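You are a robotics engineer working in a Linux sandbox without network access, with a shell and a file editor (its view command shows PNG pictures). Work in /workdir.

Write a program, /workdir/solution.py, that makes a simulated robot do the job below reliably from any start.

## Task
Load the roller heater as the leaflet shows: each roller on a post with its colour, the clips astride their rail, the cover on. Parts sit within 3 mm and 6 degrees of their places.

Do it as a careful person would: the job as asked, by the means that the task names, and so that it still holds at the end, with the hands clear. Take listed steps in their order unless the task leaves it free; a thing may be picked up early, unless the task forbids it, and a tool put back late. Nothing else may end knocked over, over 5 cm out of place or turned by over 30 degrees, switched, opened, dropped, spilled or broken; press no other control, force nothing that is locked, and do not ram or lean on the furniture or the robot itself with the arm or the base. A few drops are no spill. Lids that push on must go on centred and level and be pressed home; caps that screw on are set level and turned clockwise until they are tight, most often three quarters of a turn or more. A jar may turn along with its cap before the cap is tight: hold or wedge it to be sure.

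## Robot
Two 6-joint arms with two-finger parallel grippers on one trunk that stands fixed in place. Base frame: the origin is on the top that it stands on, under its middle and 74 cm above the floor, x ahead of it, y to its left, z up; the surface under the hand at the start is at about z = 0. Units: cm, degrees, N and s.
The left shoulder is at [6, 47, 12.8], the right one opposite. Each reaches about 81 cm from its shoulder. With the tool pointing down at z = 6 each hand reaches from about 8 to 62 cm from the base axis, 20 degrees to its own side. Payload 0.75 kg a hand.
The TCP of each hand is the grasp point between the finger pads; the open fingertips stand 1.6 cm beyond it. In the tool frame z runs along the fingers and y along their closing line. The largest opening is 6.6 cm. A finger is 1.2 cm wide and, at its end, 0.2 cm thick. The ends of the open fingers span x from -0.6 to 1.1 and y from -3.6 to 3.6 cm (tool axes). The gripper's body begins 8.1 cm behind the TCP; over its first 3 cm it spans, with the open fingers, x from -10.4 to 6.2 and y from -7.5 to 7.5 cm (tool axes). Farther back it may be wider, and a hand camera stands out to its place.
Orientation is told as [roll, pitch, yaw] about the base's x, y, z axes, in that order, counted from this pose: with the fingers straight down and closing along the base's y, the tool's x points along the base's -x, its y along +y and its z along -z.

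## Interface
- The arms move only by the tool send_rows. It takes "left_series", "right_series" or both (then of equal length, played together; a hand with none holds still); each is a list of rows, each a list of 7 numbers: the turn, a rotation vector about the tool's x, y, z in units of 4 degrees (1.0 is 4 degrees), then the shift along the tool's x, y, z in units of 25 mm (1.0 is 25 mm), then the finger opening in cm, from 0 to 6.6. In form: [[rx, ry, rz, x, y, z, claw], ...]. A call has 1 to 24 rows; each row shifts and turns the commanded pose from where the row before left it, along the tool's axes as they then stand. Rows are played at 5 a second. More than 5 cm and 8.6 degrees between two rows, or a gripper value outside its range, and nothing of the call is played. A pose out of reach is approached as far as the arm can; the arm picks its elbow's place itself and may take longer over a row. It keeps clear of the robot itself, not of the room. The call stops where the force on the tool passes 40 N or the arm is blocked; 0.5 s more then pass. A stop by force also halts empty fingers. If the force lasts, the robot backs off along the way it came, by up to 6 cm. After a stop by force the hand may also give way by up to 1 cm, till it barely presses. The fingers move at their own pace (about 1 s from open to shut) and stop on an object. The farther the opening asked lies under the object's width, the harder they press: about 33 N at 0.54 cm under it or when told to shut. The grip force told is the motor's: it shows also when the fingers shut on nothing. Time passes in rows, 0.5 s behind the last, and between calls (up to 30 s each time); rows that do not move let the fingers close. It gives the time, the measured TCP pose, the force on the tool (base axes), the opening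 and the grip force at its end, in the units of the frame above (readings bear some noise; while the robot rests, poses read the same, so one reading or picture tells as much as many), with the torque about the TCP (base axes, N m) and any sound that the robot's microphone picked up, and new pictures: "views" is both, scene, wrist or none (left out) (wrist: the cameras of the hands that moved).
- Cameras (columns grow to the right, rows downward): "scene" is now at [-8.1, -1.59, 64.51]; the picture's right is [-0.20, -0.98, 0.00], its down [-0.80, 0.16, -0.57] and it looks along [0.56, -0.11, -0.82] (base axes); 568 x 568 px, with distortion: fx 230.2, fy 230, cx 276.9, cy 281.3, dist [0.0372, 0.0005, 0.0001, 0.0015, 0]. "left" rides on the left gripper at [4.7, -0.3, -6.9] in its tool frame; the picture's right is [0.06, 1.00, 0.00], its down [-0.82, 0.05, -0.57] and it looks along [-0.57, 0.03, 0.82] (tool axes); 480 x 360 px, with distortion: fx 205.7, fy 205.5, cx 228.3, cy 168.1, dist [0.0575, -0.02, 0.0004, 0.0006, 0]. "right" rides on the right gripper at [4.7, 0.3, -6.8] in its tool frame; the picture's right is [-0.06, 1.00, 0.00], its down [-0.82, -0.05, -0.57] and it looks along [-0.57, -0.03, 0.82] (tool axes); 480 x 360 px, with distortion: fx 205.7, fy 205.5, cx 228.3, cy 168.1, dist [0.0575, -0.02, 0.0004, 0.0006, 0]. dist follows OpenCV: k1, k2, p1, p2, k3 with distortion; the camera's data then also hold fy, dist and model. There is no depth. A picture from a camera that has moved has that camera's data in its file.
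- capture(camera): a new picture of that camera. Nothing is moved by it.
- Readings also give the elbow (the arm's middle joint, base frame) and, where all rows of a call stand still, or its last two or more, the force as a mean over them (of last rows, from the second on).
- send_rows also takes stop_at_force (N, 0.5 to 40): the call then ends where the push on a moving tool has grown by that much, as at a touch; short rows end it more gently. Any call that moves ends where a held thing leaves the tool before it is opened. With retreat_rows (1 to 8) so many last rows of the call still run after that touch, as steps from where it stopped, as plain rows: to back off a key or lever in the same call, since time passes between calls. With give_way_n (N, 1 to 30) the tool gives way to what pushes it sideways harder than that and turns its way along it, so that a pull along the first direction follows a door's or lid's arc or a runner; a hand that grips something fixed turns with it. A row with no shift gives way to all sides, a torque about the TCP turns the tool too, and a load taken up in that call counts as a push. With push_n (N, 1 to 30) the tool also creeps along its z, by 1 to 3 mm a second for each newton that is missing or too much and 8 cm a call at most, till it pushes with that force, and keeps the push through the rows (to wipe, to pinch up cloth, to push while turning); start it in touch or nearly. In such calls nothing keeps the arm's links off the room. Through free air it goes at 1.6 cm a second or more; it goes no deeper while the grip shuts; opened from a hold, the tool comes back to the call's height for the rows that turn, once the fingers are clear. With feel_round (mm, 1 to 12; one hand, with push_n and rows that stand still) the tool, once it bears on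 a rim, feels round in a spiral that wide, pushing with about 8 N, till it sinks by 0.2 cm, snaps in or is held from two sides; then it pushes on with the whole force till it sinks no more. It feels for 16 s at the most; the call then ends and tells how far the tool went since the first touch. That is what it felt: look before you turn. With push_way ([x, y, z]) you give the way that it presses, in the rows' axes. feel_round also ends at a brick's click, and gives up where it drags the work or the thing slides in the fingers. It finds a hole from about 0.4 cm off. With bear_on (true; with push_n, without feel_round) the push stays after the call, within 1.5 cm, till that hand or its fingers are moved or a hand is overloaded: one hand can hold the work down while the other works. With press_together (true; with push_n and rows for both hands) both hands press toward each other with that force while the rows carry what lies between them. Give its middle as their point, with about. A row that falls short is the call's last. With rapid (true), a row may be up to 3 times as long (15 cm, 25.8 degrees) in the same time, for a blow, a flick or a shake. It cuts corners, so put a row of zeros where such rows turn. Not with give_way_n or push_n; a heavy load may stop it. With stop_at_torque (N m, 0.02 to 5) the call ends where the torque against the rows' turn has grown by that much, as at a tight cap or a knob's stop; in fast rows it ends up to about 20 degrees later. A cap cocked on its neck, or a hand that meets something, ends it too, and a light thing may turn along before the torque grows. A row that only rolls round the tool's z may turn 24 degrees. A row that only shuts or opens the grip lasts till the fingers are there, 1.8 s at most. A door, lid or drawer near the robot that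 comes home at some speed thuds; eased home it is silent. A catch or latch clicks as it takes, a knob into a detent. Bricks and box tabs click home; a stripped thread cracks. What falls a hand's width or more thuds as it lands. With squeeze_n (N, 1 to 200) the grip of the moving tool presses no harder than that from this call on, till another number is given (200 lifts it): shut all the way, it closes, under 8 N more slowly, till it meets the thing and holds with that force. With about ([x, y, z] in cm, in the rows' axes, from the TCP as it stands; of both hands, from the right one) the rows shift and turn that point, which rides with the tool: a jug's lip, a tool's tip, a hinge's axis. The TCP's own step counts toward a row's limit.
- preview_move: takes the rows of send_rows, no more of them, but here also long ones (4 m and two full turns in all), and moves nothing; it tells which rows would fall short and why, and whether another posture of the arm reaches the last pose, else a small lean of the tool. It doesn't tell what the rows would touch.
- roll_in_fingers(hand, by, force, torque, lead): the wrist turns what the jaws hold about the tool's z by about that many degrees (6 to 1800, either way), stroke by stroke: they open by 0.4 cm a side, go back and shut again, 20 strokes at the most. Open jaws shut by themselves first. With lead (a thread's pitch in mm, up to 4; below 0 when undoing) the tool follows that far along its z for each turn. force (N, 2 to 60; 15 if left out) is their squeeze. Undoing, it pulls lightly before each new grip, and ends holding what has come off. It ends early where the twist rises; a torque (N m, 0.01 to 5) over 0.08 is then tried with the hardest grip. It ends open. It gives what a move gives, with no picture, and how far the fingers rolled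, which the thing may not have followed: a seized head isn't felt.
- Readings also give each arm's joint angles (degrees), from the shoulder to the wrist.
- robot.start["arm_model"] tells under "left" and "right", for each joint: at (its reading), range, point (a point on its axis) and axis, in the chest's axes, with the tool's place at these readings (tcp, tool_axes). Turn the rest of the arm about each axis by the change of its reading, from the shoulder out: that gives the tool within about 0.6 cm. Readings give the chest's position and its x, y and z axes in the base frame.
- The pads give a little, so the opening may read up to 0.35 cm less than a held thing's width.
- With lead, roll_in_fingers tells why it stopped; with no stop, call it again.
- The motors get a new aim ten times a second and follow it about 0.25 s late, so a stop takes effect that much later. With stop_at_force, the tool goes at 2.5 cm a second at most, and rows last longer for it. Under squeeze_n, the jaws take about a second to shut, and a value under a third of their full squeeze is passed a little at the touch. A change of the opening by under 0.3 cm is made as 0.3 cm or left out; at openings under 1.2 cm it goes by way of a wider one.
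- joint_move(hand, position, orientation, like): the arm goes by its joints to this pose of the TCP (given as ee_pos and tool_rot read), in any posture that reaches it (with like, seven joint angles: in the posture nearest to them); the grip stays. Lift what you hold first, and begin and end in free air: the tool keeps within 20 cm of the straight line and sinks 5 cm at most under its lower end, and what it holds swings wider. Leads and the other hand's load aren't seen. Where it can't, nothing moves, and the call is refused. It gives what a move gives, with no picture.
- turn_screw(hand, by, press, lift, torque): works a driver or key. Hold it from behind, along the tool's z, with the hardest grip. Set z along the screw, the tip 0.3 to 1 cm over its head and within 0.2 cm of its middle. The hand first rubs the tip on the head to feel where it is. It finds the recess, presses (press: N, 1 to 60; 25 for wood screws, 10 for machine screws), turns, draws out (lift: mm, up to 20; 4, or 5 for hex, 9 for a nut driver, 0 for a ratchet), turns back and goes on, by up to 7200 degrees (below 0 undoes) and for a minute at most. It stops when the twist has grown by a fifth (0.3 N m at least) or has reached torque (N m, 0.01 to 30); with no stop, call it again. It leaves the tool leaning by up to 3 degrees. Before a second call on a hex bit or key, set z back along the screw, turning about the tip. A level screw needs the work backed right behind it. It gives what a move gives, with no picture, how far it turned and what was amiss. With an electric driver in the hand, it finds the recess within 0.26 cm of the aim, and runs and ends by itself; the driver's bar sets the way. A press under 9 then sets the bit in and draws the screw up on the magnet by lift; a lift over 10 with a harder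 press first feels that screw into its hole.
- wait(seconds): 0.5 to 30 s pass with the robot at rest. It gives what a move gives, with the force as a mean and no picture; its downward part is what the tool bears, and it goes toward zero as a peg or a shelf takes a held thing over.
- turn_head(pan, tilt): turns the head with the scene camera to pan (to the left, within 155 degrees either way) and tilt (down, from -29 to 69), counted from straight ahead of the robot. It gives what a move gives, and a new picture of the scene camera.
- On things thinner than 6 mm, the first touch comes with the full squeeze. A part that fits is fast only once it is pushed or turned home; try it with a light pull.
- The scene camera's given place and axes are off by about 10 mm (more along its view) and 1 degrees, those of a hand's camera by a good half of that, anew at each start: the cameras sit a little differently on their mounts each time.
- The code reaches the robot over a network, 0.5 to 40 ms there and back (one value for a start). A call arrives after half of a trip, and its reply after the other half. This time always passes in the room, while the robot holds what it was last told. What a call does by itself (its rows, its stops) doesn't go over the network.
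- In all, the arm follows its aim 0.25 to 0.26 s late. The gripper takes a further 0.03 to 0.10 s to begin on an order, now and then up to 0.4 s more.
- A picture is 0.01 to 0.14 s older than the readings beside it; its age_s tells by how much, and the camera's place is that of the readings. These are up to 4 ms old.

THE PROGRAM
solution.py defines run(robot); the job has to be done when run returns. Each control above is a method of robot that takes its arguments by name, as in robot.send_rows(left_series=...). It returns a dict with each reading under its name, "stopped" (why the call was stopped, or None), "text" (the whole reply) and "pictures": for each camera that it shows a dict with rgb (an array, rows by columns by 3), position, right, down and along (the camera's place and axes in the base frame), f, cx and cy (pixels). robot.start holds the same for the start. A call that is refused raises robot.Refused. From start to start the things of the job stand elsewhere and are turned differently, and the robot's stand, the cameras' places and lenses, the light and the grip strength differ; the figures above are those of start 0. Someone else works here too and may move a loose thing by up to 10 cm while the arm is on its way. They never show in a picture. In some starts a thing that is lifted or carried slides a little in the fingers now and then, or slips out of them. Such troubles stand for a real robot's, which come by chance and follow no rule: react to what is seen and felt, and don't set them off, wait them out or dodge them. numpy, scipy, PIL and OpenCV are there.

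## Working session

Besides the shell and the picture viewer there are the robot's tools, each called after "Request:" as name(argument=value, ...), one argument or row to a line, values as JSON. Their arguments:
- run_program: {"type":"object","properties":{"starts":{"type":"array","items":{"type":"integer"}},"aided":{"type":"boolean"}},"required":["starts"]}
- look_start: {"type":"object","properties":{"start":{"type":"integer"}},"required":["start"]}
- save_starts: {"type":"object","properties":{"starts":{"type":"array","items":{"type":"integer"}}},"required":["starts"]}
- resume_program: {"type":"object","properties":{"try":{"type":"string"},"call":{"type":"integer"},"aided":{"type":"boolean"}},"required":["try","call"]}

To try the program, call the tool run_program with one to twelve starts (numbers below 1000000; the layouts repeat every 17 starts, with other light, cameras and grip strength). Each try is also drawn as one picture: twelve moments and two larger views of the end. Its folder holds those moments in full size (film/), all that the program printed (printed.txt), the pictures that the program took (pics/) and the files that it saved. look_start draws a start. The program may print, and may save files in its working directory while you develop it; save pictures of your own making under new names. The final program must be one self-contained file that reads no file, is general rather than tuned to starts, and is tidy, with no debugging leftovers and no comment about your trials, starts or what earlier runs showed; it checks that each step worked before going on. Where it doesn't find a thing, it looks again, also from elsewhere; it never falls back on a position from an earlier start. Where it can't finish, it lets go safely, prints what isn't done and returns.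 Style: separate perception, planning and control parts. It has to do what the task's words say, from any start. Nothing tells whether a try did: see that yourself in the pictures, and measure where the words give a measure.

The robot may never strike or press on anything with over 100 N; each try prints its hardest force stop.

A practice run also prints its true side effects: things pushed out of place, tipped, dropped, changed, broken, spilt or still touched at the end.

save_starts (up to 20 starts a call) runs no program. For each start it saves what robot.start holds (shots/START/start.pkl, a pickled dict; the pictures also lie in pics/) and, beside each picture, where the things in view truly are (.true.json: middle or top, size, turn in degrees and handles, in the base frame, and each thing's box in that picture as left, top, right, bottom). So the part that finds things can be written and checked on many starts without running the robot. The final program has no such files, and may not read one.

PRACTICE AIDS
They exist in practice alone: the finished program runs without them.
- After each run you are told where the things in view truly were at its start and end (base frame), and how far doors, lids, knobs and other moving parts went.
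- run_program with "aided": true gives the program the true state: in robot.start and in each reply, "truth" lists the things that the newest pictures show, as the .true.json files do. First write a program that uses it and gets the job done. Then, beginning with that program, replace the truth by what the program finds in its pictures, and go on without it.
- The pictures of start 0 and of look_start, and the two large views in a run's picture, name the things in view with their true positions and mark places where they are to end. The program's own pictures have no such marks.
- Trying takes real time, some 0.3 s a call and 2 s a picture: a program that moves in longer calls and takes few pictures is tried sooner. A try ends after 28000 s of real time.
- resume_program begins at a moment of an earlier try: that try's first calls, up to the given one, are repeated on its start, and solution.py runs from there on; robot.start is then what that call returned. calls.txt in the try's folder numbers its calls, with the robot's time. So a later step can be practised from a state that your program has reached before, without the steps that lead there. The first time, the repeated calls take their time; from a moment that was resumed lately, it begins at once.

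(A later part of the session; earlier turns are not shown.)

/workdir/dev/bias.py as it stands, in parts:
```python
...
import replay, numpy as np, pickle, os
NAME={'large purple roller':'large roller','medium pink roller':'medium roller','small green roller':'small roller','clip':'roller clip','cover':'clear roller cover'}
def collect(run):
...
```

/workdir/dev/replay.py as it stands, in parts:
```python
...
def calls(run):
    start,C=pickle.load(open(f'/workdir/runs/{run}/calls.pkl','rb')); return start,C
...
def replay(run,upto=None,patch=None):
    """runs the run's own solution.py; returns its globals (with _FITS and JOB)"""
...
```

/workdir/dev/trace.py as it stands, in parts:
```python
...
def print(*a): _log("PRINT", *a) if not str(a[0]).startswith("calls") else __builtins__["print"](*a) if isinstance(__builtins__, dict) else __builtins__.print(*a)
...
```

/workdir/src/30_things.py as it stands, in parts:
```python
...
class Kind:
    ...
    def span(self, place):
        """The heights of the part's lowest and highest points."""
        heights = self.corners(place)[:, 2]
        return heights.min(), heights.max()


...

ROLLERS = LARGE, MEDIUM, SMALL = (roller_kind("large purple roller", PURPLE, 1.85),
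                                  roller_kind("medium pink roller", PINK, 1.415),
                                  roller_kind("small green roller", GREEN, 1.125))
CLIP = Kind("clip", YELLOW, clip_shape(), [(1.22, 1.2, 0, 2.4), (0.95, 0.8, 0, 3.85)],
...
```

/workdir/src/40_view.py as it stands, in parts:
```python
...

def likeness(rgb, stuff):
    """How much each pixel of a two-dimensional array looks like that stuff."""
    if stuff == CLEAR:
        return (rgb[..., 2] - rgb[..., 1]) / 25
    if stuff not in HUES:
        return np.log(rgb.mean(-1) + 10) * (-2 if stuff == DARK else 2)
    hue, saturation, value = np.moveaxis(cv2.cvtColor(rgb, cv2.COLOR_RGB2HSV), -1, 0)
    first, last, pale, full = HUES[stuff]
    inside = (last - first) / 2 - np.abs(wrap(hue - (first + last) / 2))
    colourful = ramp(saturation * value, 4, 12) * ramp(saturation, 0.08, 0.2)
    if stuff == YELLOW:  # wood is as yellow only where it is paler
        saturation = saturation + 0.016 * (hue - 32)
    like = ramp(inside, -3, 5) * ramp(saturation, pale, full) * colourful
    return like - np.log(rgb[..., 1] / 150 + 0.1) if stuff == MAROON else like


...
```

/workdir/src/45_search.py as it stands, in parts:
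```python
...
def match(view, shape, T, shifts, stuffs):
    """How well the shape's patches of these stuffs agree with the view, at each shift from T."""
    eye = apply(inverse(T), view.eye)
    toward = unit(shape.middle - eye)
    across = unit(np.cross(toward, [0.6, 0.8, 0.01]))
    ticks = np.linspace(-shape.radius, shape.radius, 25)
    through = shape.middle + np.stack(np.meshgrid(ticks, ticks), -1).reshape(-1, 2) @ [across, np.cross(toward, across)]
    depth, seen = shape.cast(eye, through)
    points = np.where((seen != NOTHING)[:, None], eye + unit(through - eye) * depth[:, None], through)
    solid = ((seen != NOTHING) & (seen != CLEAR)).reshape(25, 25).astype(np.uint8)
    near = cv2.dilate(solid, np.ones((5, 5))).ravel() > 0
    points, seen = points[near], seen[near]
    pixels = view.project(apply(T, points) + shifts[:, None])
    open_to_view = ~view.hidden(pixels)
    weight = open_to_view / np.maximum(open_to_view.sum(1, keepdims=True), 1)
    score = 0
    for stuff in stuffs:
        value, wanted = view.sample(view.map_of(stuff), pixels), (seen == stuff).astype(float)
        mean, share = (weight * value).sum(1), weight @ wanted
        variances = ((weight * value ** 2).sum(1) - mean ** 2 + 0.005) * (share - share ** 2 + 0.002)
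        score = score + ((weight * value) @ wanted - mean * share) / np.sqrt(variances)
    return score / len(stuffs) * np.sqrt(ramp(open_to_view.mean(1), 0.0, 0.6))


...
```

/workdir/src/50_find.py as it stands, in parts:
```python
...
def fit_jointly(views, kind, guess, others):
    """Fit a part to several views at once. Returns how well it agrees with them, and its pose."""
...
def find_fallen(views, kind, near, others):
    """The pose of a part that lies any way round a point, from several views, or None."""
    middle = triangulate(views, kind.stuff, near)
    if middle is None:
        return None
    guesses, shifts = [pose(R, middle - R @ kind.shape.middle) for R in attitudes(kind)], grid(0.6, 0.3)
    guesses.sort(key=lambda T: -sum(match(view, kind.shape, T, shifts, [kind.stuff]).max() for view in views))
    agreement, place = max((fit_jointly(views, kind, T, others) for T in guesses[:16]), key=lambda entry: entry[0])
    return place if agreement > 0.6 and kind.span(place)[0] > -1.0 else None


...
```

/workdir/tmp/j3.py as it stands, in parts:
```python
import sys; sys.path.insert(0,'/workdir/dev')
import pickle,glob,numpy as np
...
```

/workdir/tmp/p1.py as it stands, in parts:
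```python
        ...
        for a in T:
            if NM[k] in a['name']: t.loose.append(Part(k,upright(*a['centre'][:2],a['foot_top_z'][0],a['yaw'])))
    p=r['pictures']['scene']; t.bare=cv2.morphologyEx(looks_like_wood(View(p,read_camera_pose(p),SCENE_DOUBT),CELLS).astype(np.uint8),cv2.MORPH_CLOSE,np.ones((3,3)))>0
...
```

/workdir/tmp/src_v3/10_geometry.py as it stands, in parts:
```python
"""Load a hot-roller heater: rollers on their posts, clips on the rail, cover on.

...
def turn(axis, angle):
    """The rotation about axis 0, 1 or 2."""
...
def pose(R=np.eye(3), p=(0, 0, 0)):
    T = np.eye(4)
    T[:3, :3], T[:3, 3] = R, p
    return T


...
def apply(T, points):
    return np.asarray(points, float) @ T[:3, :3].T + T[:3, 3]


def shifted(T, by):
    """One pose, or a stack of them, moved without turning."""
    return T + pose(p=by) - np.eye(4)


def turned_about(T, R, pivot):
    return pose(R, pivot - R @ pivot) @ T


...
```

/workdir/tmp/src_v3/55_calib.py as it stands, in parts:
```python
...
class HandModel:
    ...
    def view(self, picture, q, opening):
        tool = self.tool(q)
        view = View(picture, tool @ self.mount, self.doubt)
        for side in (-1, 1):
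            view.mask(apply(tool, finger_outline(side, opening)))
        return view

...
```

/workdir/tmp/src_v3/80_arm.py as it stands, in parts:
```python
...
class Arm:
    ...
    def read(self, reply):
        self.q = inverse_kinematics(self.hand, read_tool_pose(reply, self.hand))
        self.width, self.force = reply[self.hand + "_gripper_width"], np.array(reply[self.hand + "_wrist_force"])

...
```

View /workdir/tmp/a.png

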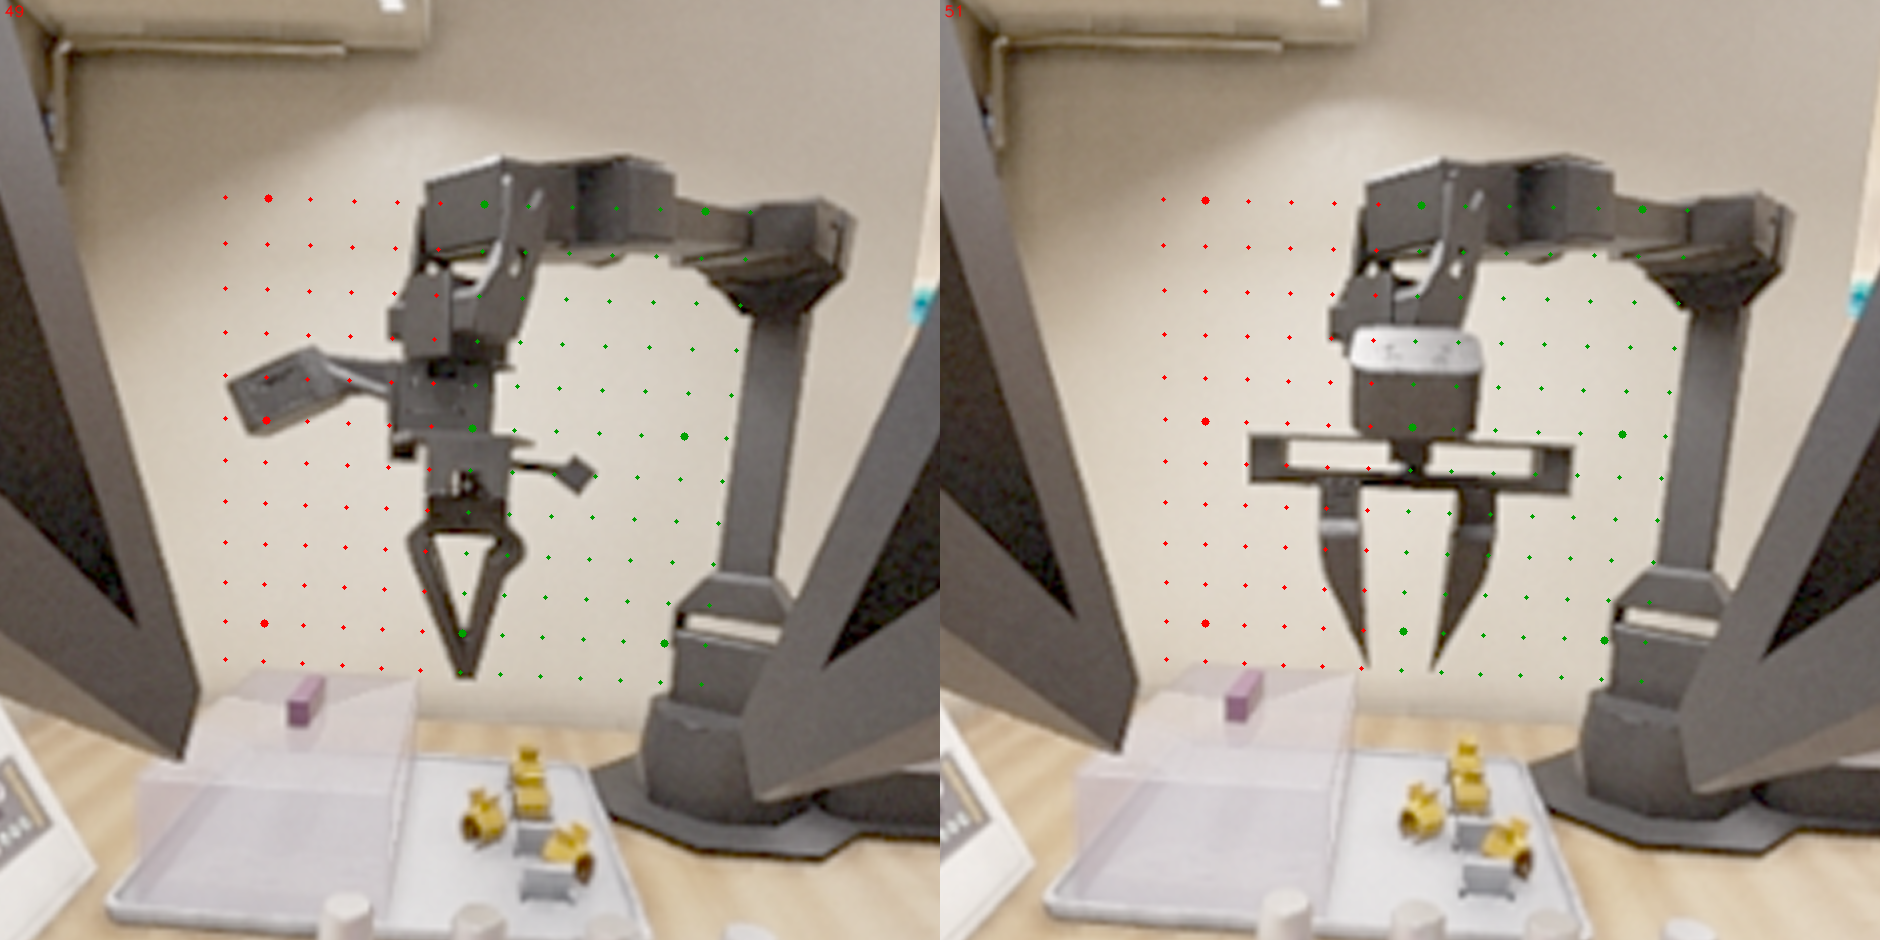

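```bash
cd /workdir && cat > dev/ed.py <<'E'
def sub(f,a,b,n=1):
    f='/workdir/'+f; s=open(f).read(); assert s.count(a)>=1,(f,a); s=s.replace(a,b) if n==0 else s.replace(a,b,n); open(f,'w').write(s)
def between(f,a,b,new):
    f='/workdir/'+f; s=open(f).read(); i=s.index(a); j=s.index(b,i) if b else len(s); open(f,'w').write(s[:i]+new+s[j:])
E
python3 - <<'E'
import sys; sys.path.insert(0,'/workdir/dev')
from ed import *
sub('src/45_search.py','''    near = cv2.dilate''','''    if not solid.any():
        return np.zeros(len(shifts))
    near = cv2.dilate''')
sub('src/50_find.py','''    agreement, place = max((fit_jointly(views, kind, T, others) for T in guesses[:16]), key=lambda entry: entry[0])
''','''    for _ in range(2):
        agreement, place = max((fit_jointly(views, kind, T, others) for T in guesses[:16]), key=lambda entry: entry[0])
        guesses = [turned_about(place, place[:3, :3] @ R @ place[:3, :3].T, apply(place, kind.shape.middle))
                   for R in (turn(0, 0), turn(0, 180), turn(2, 90))]
''')
sub('src/50_find.py','''    return place if agreement > 0.6 and kind.span(place)[0] > -1.0 else None''','''    sunk = max(-kind.span(place)[0], 0)
    return shifted(place, sunk * Z) if agreement > 0.6 and sunk < 1.5 else None''')
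E
python3 tmp/f5.py
cat > tmp/f6.py <<'E'
import sys; sys.path.insert(0,'dev')
import replay, numpy as np, pickle, cv2
np.set_printoptions(precision=2,suppress=True,linewidth=200)
NAME={'large purple roller':'large roller','medium pink roller':'medium roller','small green roller':'small roller','clip':'roller clip','cover':'clear roller cover'}
for run in sys.argv[1:]:
    G=replay.replay(run); st,C=replay.calls(run); res={}
    for k,w,f in G['_FITS']:
        if 'heater' in w: name='roller heater'; cls='heater'
        else: name=NAME[w.split(' ',1)[1]]; cls=w.split()[0]+' '+name[:12]
        if w.startswith('fit') and 'heater' not in w and f.pose[2,3]>5.8: continue
        if k<30: continue
        T=C[k-1][2].get('truth'); T=T['things'] if isinstance(T,dict) else T
        T=[t for t in T or [] if t['name']==name]
        if not T: continue
        t=min(T,key=lambda t:np.linalg.norm(t['centre'][:2]-f.pose[:2,3]))
        if np.linalg.norm(t['centre'][:2]-f.pose[:2,3])>1.5: continue
        d=np.linalg.norm(f.view.eye-t['centre']); cls+=' near' if d<17 else ' far'
        out=[]; rgb=f.view.rgb
        for gam in (1,1.6,2.2):
            # edge position taken in another tone scale
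            f.view.rgb=(255*(rgb/255)**gam).astype(np.float32)
            like=G['likeness']; G['likeness']=lambda p,s:like((255*(np.maximum(p,0)/255)**(1/gam)).astype(np.float32),s)
            g=G['Fit'](f.view,f.shape,f.pose,G['spread'](.3,1.),(3,2.5),f.others); G['likeness']=like
            out+=[g.pose[2,3]-t['foot_top_z'][0],g.share]
        f.view.rgb=rgb
        res.setdefault(cls,[]).append(out)
    for c in sorted(res): a=np.array(res[c]); print(run,'%-28s'%c,len(a),'dz',a.mean(0)[::2],'sd',a.std(0)[::2],'share',a.mean(0)[1::2],flush=True)
E
python3 tmp/f6.py 015_start18 015_start22
```

```text
clip (25.8, -39.9, 1.8) 98 tri [ 25.879 -40.141   2.258] (array([ 25.949, -39.866,   1.646]), 99, np.float64(0.8)) 8.6s
clip (23.2, -45, 2.5) 43 tri [ 22.971 -45.523   2.952] (array([ 23.274, -44.923,   2.34 ]), 43, np.float64(0.83)) 8.6s
clip (18.5, -46.5, 2.8) 20 tri [ 18.157 -46.269   2.294] (array([ 18.523, -46.474,   2.743]), 21, np.float64(0.75)) 8.4s
clip (20.2, -31.3, 2.5) 0 tri [ 20.171 -31.377   2.604] (array([ 20.28 , -31.31 ,   2.114]), 3, np.float64(0.83)) 8.8s
large purple roller (18.2, 35.3, 2.9) 81 tri [18.15  35.8    2.825] (array([18.212, 35.83 ,  2.821]), 79, np.float64(0.92)) 1.8s
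small green roller (17.9, 6.9, 1.1) 90 tri [17.138  6.811  1.462] (array([17.64 ,  6.685,  1.579]), 82, np.float64(0.75)) 1.6s
medium pink roller (23.6, 17.9, 3.7) 0 tri [23.424 17.702  1.906] (array([23.66 , 17.984,  3.772]), 0, np.float64(0.88)) 2.0s
cover (38.4, -37.5, 10) 0 tri [ 38.163 -37.836   9.645] (array([ 38.514, -37.531,   9.741]), 0, np.float64(0.83)) 3.2s
015_start18 find clear roller far        1 dz [0.03 0.03 0.03] sd [0. 0. 0.] share [0.62 0.63 0.63]
015_start18 find clear roller near       1 dz [0.03 0.03 0.04] sd [0. 0. 0.] share [0.65 0.67 0.66]
015_start18 find large roller far        4 dz [-0.42 -0.42 -0.41] sd [0.07 0.06 0.05] share [0.84 0.82 0.79]
015_start18 find large roller near       4 dz [-0.24 -0.24 -0.24] sd [0.04 0.04 0.03] share [0.71 0.72 0.67]
015_start18 find medium rolle far        3 dz [-0.14 -0.14 -0.14] sd [0.02 0.02 0.01] share [0.91 0.89 0.88]
015_start18 find medium rolle near       3 dz [-0.03 -0.03 -0.02] sd [0.06 0.06 0.06] share [0.83 0.82 0.8 ]
015_start18 find roller clip far         4 dz [-0.53 -0.28 -0.25] sd [0.09 0.04 0.1 ] share [0.88 0.82 0.74]
015_start18 find roller clip near        4 dz [-0.11 -0.03  0.01] sd [0.02 0.02 0.02] share [0.76 0.75 0.7 ]
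015_start18 find small roller far        3 dz [-0.11 -0.11 -0.12] sd [0.09 0.08 0.07] share [0.95 0.96 0.96]
015_start18 find small roller near       3 dz [-0.04 -0.03 -0.03] sd [0.04 0.03 0.03] share [0.91 0.9  0.88]
015_start18 fit large roller near        4 dz [ 0.01  0.   -0.01] sd [0.05 0.04 0.04] share [0.99 0.98 0.98]
015_start18 fit medium rolle near        3 dz [0.18 0.15 0.13] sd [0.03 0.03 0.03] share [0.95 0.95 0.93]
015_start18 fit roller clip far          1 dz [0.35 0.22 0.07] sd [0. 0. 0.] share [0.81 0.76 0.72]
015_start18 fit roller clip near         9 dz [ 0.22  0.08 -0.04] sd [0.13 0.13 0.14] share [0.84 0.79 0.72]
015_start18 fit small roller near        3 dz [0.17 0.09 0.03] sd [0.04 0.05 0.03] share [1.   1.   0.98]
015_start18 heater far                   46 dz [0.02 0.03 0.03] sd [0.05 0.05 0.06] share [0.93 0.93 0.93]
015_start18 heater near                  4 dz [0.02 0.02 0.03] sd [0.05 0.05 0.05] share [0.88 0.86 0.84]
015_start18 standing clear roller far    1 dz [-0.05 -0.03 -0.01] sd [0. 0. 0.] share [0.58 0.62 0.68]
015_start18 standing large roller far    6 dz [-0.71 -0.72 -0.69] sd [0.19 0.2  0.15] share [0.88 0.84 0.79]
015_start18 standing medium rolle far    3 dz [-0.24 -0.19 -0.14] sd [0.08 0.07 0.07] share [0.95 0.93 0.91]
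015_start18 standing roller clip far     4 dz [-1.12 -0.74 -0.81] sd [0.65 0.48 0.62] share [0.82 0.77 0.73]
015_start18 standing small roller far    8 dz [-0.74 -0.7  -0.6 ] sd [0.35 0.39 0.36] share [0.85 0.81 0.76]
015_start22 find large roller far        4 dz [-0.49 -0.49 -0.47] sd [0.11 0.12 0.14] share [0.78 0.76 0.75]
015_start22 find large roller near       4 dz [-0.29 -0.27 -0.26] sd [0.08 0.07 0.07] share [0.69 0.68 0.67]
015_start22 find medium rolle far        3 dz [-0.21 -0.19 -0.18] sd [0.05 0.06 0.07] share [0.92 0.91 0.89]
015_start22 find medium rolle near       3 dz [-0.14 -0.13 -0.13] sd [0.04 0.03 0.03] share [0.9  0.88 0.88]
015_start22 find roller clip far         3 dz [-0.65 -0.48 -0.67] sd [0.18 0.31 0.43] share [0.79 0.7  0.65]
015_start22 find roller clip near        3 dz [-0.25 -0.15 -0.09] sd [0.08 0.06 0.06] share [0.75 0.7  0.62]
015_start22 find small roller far        3 dz [-0.63 -0.56 -0.52] sd [0.14 0.1  0.06] share [0.83 0.8  0.76]
015_start22 find small roller near       3 dz [-0.38 -0.33 -0.3 ] sd [0.08 0.09 0.09] share [0.83 0.8  0.76]
015_start22 fit large roller near        4 dz [-0.07 -0.11 -0.15] sd [0.02 0.02 0.05] share [0.99 0.98 0.95]
015_start22 fit medium rolle near        3 dz [-0.   -0.08 -0.12] sd [0.05 0.01 0.01] share [0.89 0.82 0.73]
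015_start22 fit roller clip far          2 dz [-0.09 -0.13 -0.25] sd [0.06 0.06 0.08] share [0.9  0.9  0.85]
015_start22 fit roller clip near         1 dz [ 0.01 -0.02 -0.06] sd [0. 0. 0.] share [0.82 0.82 0.83]
015_start22 fit small roller near        3 dz [ 0.02 -0.08 -0.15] sd [0.07 0.08 0.06] share [0.94 0.94 0.92]
015_start22 heater far                   34 dz [-0.06 -0.04 -0.03] sd [0.06 0.06 0.06] share [0.88 0.88 0.87]
015_start22 heater near                  5 dz [-0.13 -0.12 -0.11] sd [0.01 0.01 0.02] share [0.82 0.79 0.75]
015_start22 standing clear roller far    1 dz [0.37 0.23 0.1 ] sd [0. 0. 0.] share [0.68 0.7  0.71]
015_start22 standing large roller far    5 dz [-0.8  -0.77 -0.81] sd [0.3  0.32 0.42] share [0.85 0.78 0.7 ]
015_start22 standing medium rolle far    3 dz [-0.22 -0.2  -0.18] sd [0.09 0.1  0.11] share [0.89 0.87 0.85]
015_start22 standing roller clip far     5 dz [-1.21 -1.27 -1.61] sd [0.51 0.66 0.67] share [0.68 0.64 0.61]
015_start22 standing small roller far    3 dz [-0.68 -0.59 -0.49] sd [0.16 0.13 0.05] share [0.93 0.92 0.85]
```

View /workdir/tmp/a.png

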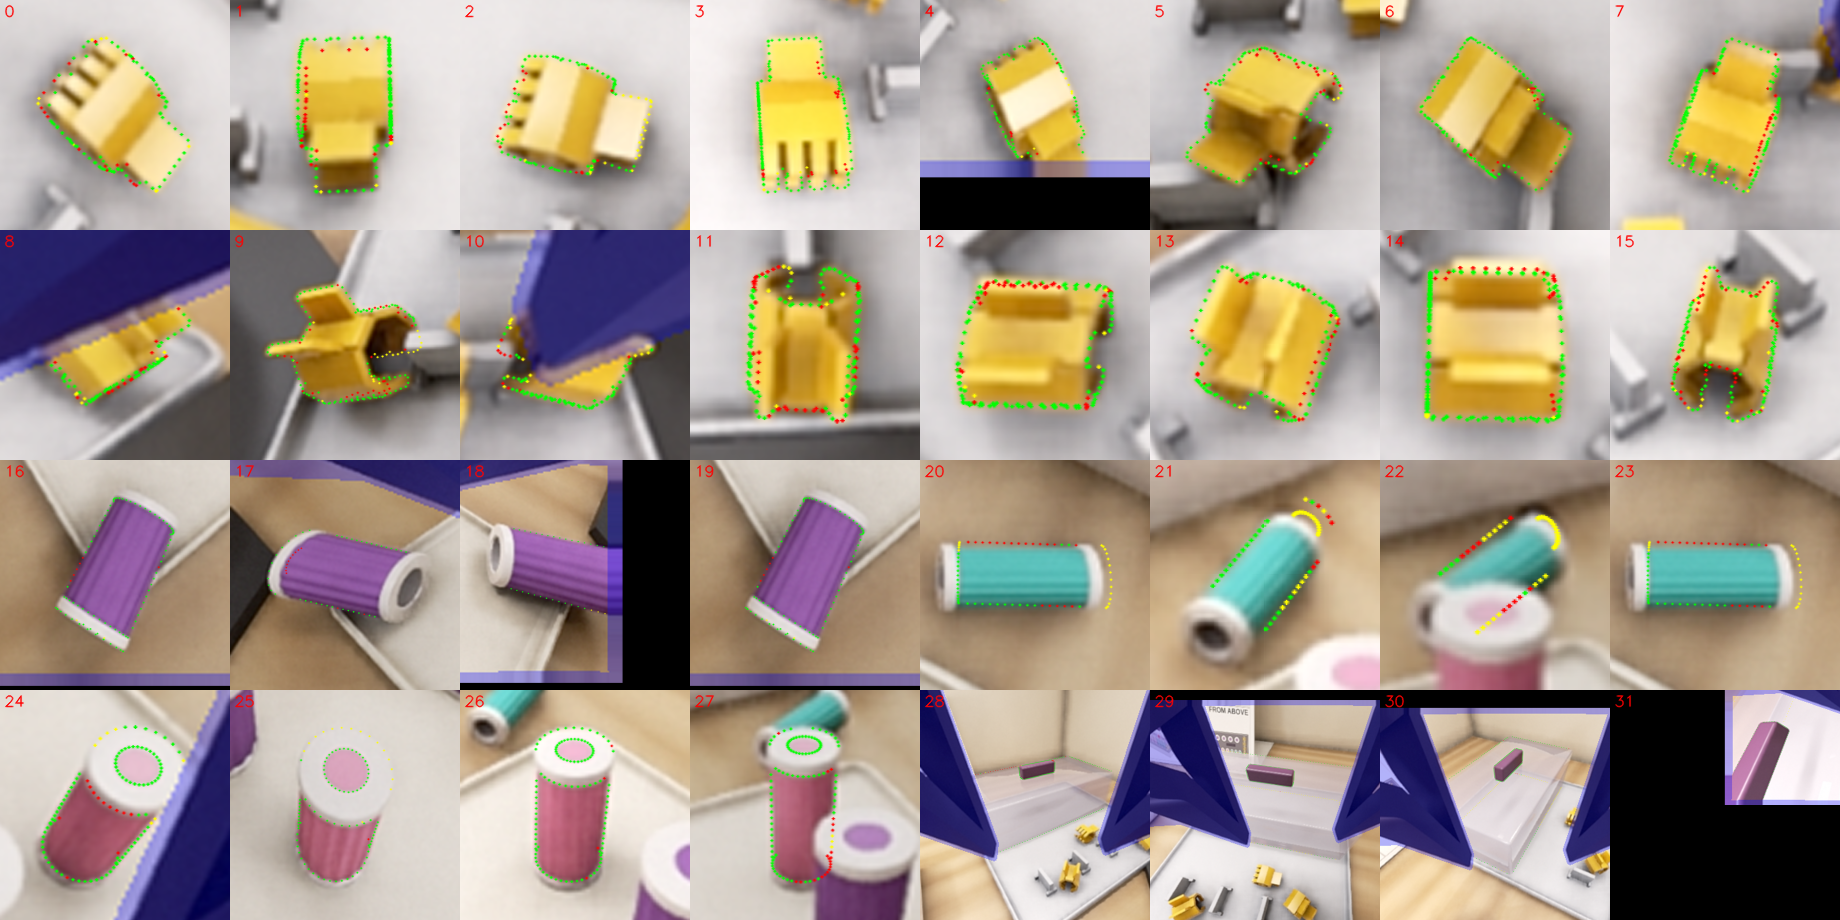

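```bash
cd /workdir && ls -la src dev tmp/src_v3 && wc -l src/*.py && cat src/00* src/10* src/20*
```

```text
dev:
total 100
drwxr-xr-x 2 agent agent 4096 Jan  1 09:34 .
drwxr-xr-x 9 agent agent 4096 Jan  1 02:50 ..
-rw-r--r-- 1 agent agent 1662 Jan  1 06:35 bias.py
-rwxr-xr-x 1 agent agent  173 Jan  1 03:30 build.sh
-rw-r--r-- 1 agent agent  975 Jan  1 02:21 cam.py
-rw-r--r-- 1 agent agent  805 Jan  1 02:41 e7.py
-rw-r--r-- 1 agent agent  721 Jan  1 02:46 e8.py
-rw-r--r-- 1 agent agent 1936 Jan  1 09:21 e9.py
-rw-r--r-- 1 agent agent  301 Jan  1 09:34 ed.py
-rw-r--r-- 1 agent agent 6195 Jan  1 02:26 fit0.py
-rw-r--r-- 1 agent agent  740 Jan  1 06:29 joints.py
-rw-r--r-- 1 agent agent 3564 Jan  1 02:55 load.py
-rw-r--r-- 1 agent agent 1511 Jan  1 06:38 mkresume.py
-rw-r--r-- 1 agent agent  571 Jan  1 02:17 mont.py
-rw-r--r-- 1 agent agent 1467 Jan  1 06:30 plot.py
-rw-r--r-- 1 agent agent  766 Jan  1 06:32 raw.py
-rw-r--r-- 1 agent agent 1912 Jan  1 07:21 replay.py
-rw-r--r-- 1 agent agent  628 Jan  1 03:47 show.py
-rwxr-xr-x 1 agent agent  229 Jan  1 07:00 t.sh
-rw-r--r-- 1 agent agent  445 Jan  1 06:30 tr.py
-rw-r--r-- 1 agent agent 5925 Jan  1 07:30 trace.py
-rw-r--r-- 1 agent agent 4199 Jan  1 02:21 xlib.py

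src:
total 108
drwxr-xr-x 2 agent agent  4096 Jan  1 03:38 .
drwxr-xr-x 9 agent agent  4096 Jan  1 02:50 ..
-rw-r--r-- 1 agent agent  5198 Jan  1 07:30 10_geometry.py
-rw-r--r-- 1 agent agent  5486 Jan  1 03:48 20_shape.py
-rw-r--r-- 1 agent agent 10303 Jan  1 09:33 30_things.py
-rw-r--r-- 1 agent agent 10003 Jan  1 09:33 40_view.py
-rw-r--r-- 1 agent agent  2470 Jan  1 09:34 45_search.py
-rw-r--r-- 1 agent agent  9087 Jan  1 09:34 50_find.py
-rw-r--r-- 1 agent agent  3150 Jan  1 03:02 55_calib.py
-rw-r--r-- 1 agent agent  3830 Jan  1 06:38 60_table.py
-rw-r--r-- 1 agent agent  9297 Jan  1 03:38 70_plan.py
-rw-r--r-- 1 agent agent  7638 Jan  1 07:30 80_arm.py
-rw-r--r-- 1 agent agent 14257 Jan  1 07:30 90_job.py

tmp/src_v3:
total 104
drwxr-xr-x 2 agent agent  4096 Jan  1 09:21 .
drwxr-xr-x 5 agent agent  4096 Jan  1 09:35 ..
-rw-r--r-- 1 agent agent  5198 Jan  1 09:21 10_geometry.py
-rw-r--r-- 1 agent agent  5486 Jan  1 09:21 20_shape.py
-rw-r--r-- 1 agent agent  9023 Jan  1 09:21 30_things.py
-rw-r--r-- 1 agent agent  9288 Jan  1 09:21 40_view.py
-rw-r--r-- 1 agent agent  2220 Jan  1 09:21 45_search.py
-rw-r--r-- 1 agent agent  4926 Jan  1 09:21 50_find.py
-rw-r--r-- 1 agent agent  3150 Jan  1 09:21 55_calib.py
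-rw-r--r-- 1 agent agent  3830 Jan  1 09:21 60_table.py
-rw-r--r-- 1 agent agent  9297 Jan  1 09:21 70_plan.py
-rw-r--r-- 1 agent agent  7638 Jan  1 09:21 80_arm.py
-rw-r--r-- 1 agent agent 14257 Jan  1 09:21 90_job.py
  159 src/10_geometry.py
   99 src/20_shape.py
  198 src/30_things.py
  184 src/40_view.py
   52 src/45_search.py
  175 src/50_find.py
   69 src/55_calib.py
   90 src/60_table.py
  171 src/70_plan.py
  167 src/80_arm.py
  306 src/90_job.py
 1670 total
"""Load a hot-roller heater: rollers on their posts, clips on the rail, cover on.

The file has four parts:
  geometry    poses, the arm's kinematics and the shapes of the things
  perception  finding things in pictures and fitting their edges; calibration
  planning    choosing a hand, a grasp and, where no hand reaches both ends, a stopover
  control     moving the arms, picking, seating, checking, and the job itself
Lengths are in cm and angles in degrees. A pose is a 4 x 4 matrix.
"""
import copy
import functools
import itertools
from collections import Counter, namedtuple

import cv2
import numpy as np
from scipy.optimize import least_squares
from scipy.spatial.transform import Rotation

# =============================================================================
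# Geometry
# =============================================================================

X, Y, Z = np.eye(3)
HANDS = ("left", "right")
SIDE = {"left": 1, "right": -1}
TOOL_DOWN = np.diag([-1.0, 1.0, -1.0])


def unit(v):
    return v / np.maximum(np.linalg.norm(v, axis=-1, keepdims=True), 1e-9)


def wrap(angle, period=360):
    return (angle + period / 2) % period - period / 2


def turn(axis, angle):
    """The rotation about axis 0, 1 or 2."""
    c, s = np.cos(np.radians(angle)), np.sin(np.radians(angle))
    i, j = (axis + 1) % 3, (axis + 2) % 3
    R = np.eye(3)
    R[i, i], R[i, j], R[j, i], R[j, j] = c, -s, s, c
    return R


def pose(R=np.eye(3), p=(0, 0, 0)):
    T = np.eye(4)
    T[:3, :3], T[:3, 3] = R, p
    return T


def upright(x, y, z=0.0, yaw=0.0):
    return pose(turn(2, yaw), (x, y, z))


def inverse(T):
    return pose(T[:3, :3].T, -T[:3, :3].T @ T[:3, 3])


def apply(T, points):
    return np.asarray(points, float) @ T[:3, :3].T + T[:3, 3]


def shifted(T, by):
    """One pose, or a stack of them, moved without turning."""
    return T + pose(p=by) - np.eye(4)


def turned_about(T, R, pivot):
    return pose(R, pivot - R @ pivot) @ T


def yaw_of(T):
    return np.degrees(np.arctan2(T[1, 0], T[0, 0]))


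def tilt_of(T):
    return np.degrees(np.arccos(np.clip(T[2, 2], -1, 1)))


def levelled(T):
    return upright(*T[:3, 3], yaw_of(T))


def apart(A, B):
    """The distance between two poses, seen from above."""
    return np.linalg.norm(A[:2, 3] - B[:2, 3])


def from_twist(x):
    """A pose from a rotation vector (radians) and a shift."""
    return pose(Rotation.from_rotvec(x[:3]).as_matrix(), x[3:])


def to_twist(T):
    return np.r_[Rotation.from_matrix(T[:3, :3]).as_rotvec(), T[:3, 3]]


def adjoint(T):
    """Carries a small twist from the frame T into the frame that T is given in."""
    R = T[:3, :3]
    return np.block([[R, np.zeros((3, 3))], [np.cross(T[:3, 3], R.T).T, R]])


def spread(turns, shifts):
    """The covariance of a twist with these deviations about and along the axes."""
    return np.diag(np.r_[np.radians(turns) * np.ones(3), np.multiply(shifts, np.ones(3))] ** 2)


# ---- The arm ----------------------------------------------------------------

UPPER_ARM, FOREARM, WRIST_TO_TCP = np.array([6.0, 0.0, 30.0]), 30.0, 19.97
FLANGE = turn(1, 90)


def shoulder(hand):
    return np.array([6.0, 47.0 * SIDE[hand], 12.8])


def forward_kinematics(hand, q):
    upper = turn(2, q[0]) @ turn(1, q[1])
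    fore = upper @ turn(1, q[2] - 90)
    R = fore @ turn(0, q[3]) @ turn(1, q[4]) @ turn(0, q[5]) @ FLANGE
    return pose(R, shoulder(hand) + upper @ UPPER_ARM + fore[:, 0] * FOREARM + R[:, 2] * WRIST_TO_TCP)


def inverse_kinematics(hand, T):
    """The joint angles for one tool pose or for a stack of them; out of reach the arm is straight."""
    wrist = T[..., :3, 3] - T[..., :3, 2] * WRIST_TO_TCP - shoulder(hand)
    x, y, z = np.moveaxis(wrist, -1, 0)
    upper, crook = np.linalg.norm(UPPER_ARM), np.arctan2(UPPER_ARM[0], UPPER_ARM[2])
    bend = np.arccos(np.clip((x * x + y * y + z * z - upper ** 2 - FOREARM ** 2) / (2 * upper * FOREARM), -1, 1))
    rise = np.arctan2(z, np.hypot(x, y)) + np.arctan2(FOREARM * np.sin(bend), upper + FOREARM * np.cos(bend))
    a1, dip = np.arctan2(y, x), bend - rise
    ahead = np.stack([np.cos(a1) * np.cos(dip), np.sin(a1) * np.cos(dip), -np.sin(dip)], -1)
    across = np.stack([-np.sin(a1), np.cos(a1), 0 * a1], -1)
    M = np.stack([ahead, across, np.cross(ahead, across)], -2) @ T[..., :3, :3] @ FLANGE.T
    return np.degrees(np.stack([a1, np.pi / 2 - crook - rise, bend + crook,
                                np.arctan2(M[..., 1, 0], -M[..., 2, 0]),
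                                np.arccos(np.clip(M[..., 0, 0], -1, 1)),
                                np.arctan2(M[..., 0, 1], M[..., 0, 2])], -1))


def tool_pose(position, yaw=0.0, pitch=0.0):
    """Fingers down, turned by yaw, then pitched so that they point away from the camera's side."""
    return pose(turn(2, yaw) @ turn(1, -pitch) @ TOOL_DOWN, position)


def read_tool_pose(reply, hand):
    R = Rotation.from_euler("xyz", reply[hand + "_tool_rot"], degrees=True).as_matrix()
    return pose(R @ TOOL_DOWN, reply[hand + "_ee_pos"])


def read_camera_pose(picture):
    u, _, vt = np.linalg.svd(np.array([picture["right"], picture["down"], picture["along"]]).T)
    return pose(u @ vt, picture["position"])


# ---- Shapes -----------------------------------------------------------------

STUFFS = ("nothing", "purple", "pink", "green", "yellow", "maroon", "dark", "white", "metal", "clear")
NOTHING, PURPLE, PINK, GREEN, YELLOW, MAROON, DARK, WHITE, METAL, CLEAR = range(len(STUFFS))
ANYTHING = tuple(range(len(STUFFS)))


class Shape:
    """Solids, which may hide each other, and points on their edges, to be matched to a picture.

    An edge point shows on the outline if the outline's normal lies between its two face
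    normals. Rounding is the radius that the edge is rounded with; slack is how far it may
    lie off its place, for edges of loose parts.
    """

    def __init__(self):
        self.boxes, self.cylinders, self.edges = [], [], []

    def edge(self, points, along, face_a, face_b, stuff, rounding=0.0, beyond=ANYTHING, side=0, slack=0.0):
        n = len(points)
        vectors = [np.broadcast_to(np.asarray(v, float), (n, 3)) for v in (points, along, face_a, face_b)]
        allowed = np.isin(ANYTHING, beyond) & (np.array(ANYTHING) != stuff)
        self.edges.append((*vectors, np.full(n, stuff), np.full(n, rounding), np.tile(allowed, (n, 1)),
                           np.full(n, side), np.full(n, slack)))

    def line(self, a, b, count, *faces_and_stuff, **more):
        a, b = np.array(a, float), np.array(b, float)
        self.edge(a + (np.arange(count)[:, None] + 0.5) / count * (b - a), unit(b - a), *faces_and_stuff, **more)

    def circle(self, centre, radius, count, face, stuff, **more):
        angle = np.arange(count) * 2 * np.pi / count
        out = np.stack([np.cos(angle), np.sin(angle), 0 * angle], 1)
        self.edge(centre + out * radius, np.cross(Z, out), out, face, stuff, **more)

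    def flanks(self, x, y, z0, z1, radius, count, stuff, **more):
        for side in (-1, 1):
            self.line((x, y, z0), (x, y, z1), count, 0 * Z, 0 * Z, stuff, rounding=radius, side=side, **more)

    def cylinder(self, x, y, z0, z1, radius, stuff):
        self.cylinders.append((x, y, z0, z1, radius, stuff))

    def box(self, centre, half, stuff, spacing=None, rounding=0.0, R=np.eye(3), **more):
        centre, half = np.array(centre, float), np.array(half, float)
        self.boxes.append((centre, half, R, stuff))
        for i, sign_a, sign_b in itertools.product(range(3), (-1, 1), (-1, 1)) if spacing else ():
            j, k = (i + 1) % 3, (i + 2) % 3
            a, b = sign_a * R[:, j], sign_b * R[:, k]
            round_by = 0.0 if min(a[2], b[2]) < -0.99 else rounding
            middle = centre + a * (half[j] - round_by) + b * (half[k] - round_by)
            reach = R[:, i] * (half[i] - rounding)
            self.line(middle - reach, middle + reach, int(np.ceil(2 * half[i] / spacing)), a, b, stuff,
                      rounding=round_by, **more)

    def finish(self):
        (self.points, self.along, self.face_a, self.face_b, self.stuff, self.rounding, self.allowed,
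         self.side, self.slack) = (np.concatenate(column) for column in zip(*self.edges))
        self.edges_only = not self.boxes and not self.cylinders
        self.boxes = [np.array(column) for column in zip(*self.boxes)]
        self.cylinders = np.array(self.cylinders).reshape(-1, 6).T
        opaque = self.points[self.stuff != CLEAR]
        self.middle = (opaque.min(0) + opaque.max(0)) / 2
        self.radius = 1.15 * np.linalg.norm(opaque - self.middle, axis=1).max()
        return self

    def outline(self, eye):
        """The edge points as seen from eye, their outward normals, and which may be on the outline."""
        normal = unit(np.cross(self.along, self.points - eye))
        outward = np.sign((normal * (self.face_a + self.face_b)).sum(1))
        normal *= np.where(self.side, self.side, outward)[:, None]
        shows = ((normal * self.face_a).sum(1) > -0.02) & ((normal * self.face_b).sum(1) > -0.02)
        return self.points + normal * self.rounding[:, None], normal, shows

    def cast(self, eye, through):
        """How far each ray from eye through a point goes, and the stuff that it meets."""
        rays = unit(through - eye)
        enter, leave = [np.full((len(rays), 1), 1e6)], [np.full((len(rays), 1), 2e6)]
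        stuffs = [[NOTHING]]
        with np.errstate(all="ignore"):
            if self.boxes:
                centre, half, R, stuff = self.boxes
                origin = np.einsum("bi,bij->bj", eye - centre, R)
                slope = 1 / (rays @ R.transpose(1, 0, 2).reshape(3, -1)).reshape(len(rays), -1, 3)
                middle, span = -origin * slope, half * np.abs(slope)
                enter.append((middle - span).max(2))
                leave.append((middle + span).min(2))
                stuffs.append(stuff)
            x, y, z0, z1, radius, stuff = self.cylinders
            origin = np.stack([eye[0] - x, eye[1] - y])
            a, b = (rays[:, :2] ** 2).sum(1, keepdims=True), rays[:, :2] @ origin
            root = np.sqrt(b * b - a * ((origin ** 2).sum(0) - radius ** 2))
            low, high = (z0 - eye[2]) / rays[:, 2:], (z1 - eye[2]) / rays[:, 2:]
            enter.append(np.maximum((-b - root) / a, np.minimum(low, high)))
            leave.append(np.minimum((-b + root) / a, np.maximum(low, high)))
            stuffs.append(stuff.astype(int))
            enter, leave = np.hstack(enter), np.hstack(leave)
            enter = np.where((enter < leave) & (enter > 0), enter, np.inf)
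        return enter.min(1), np.concatenate(stuffs)[enter.argmin(1)]

cat: 'src/00*': No such file or directory
```

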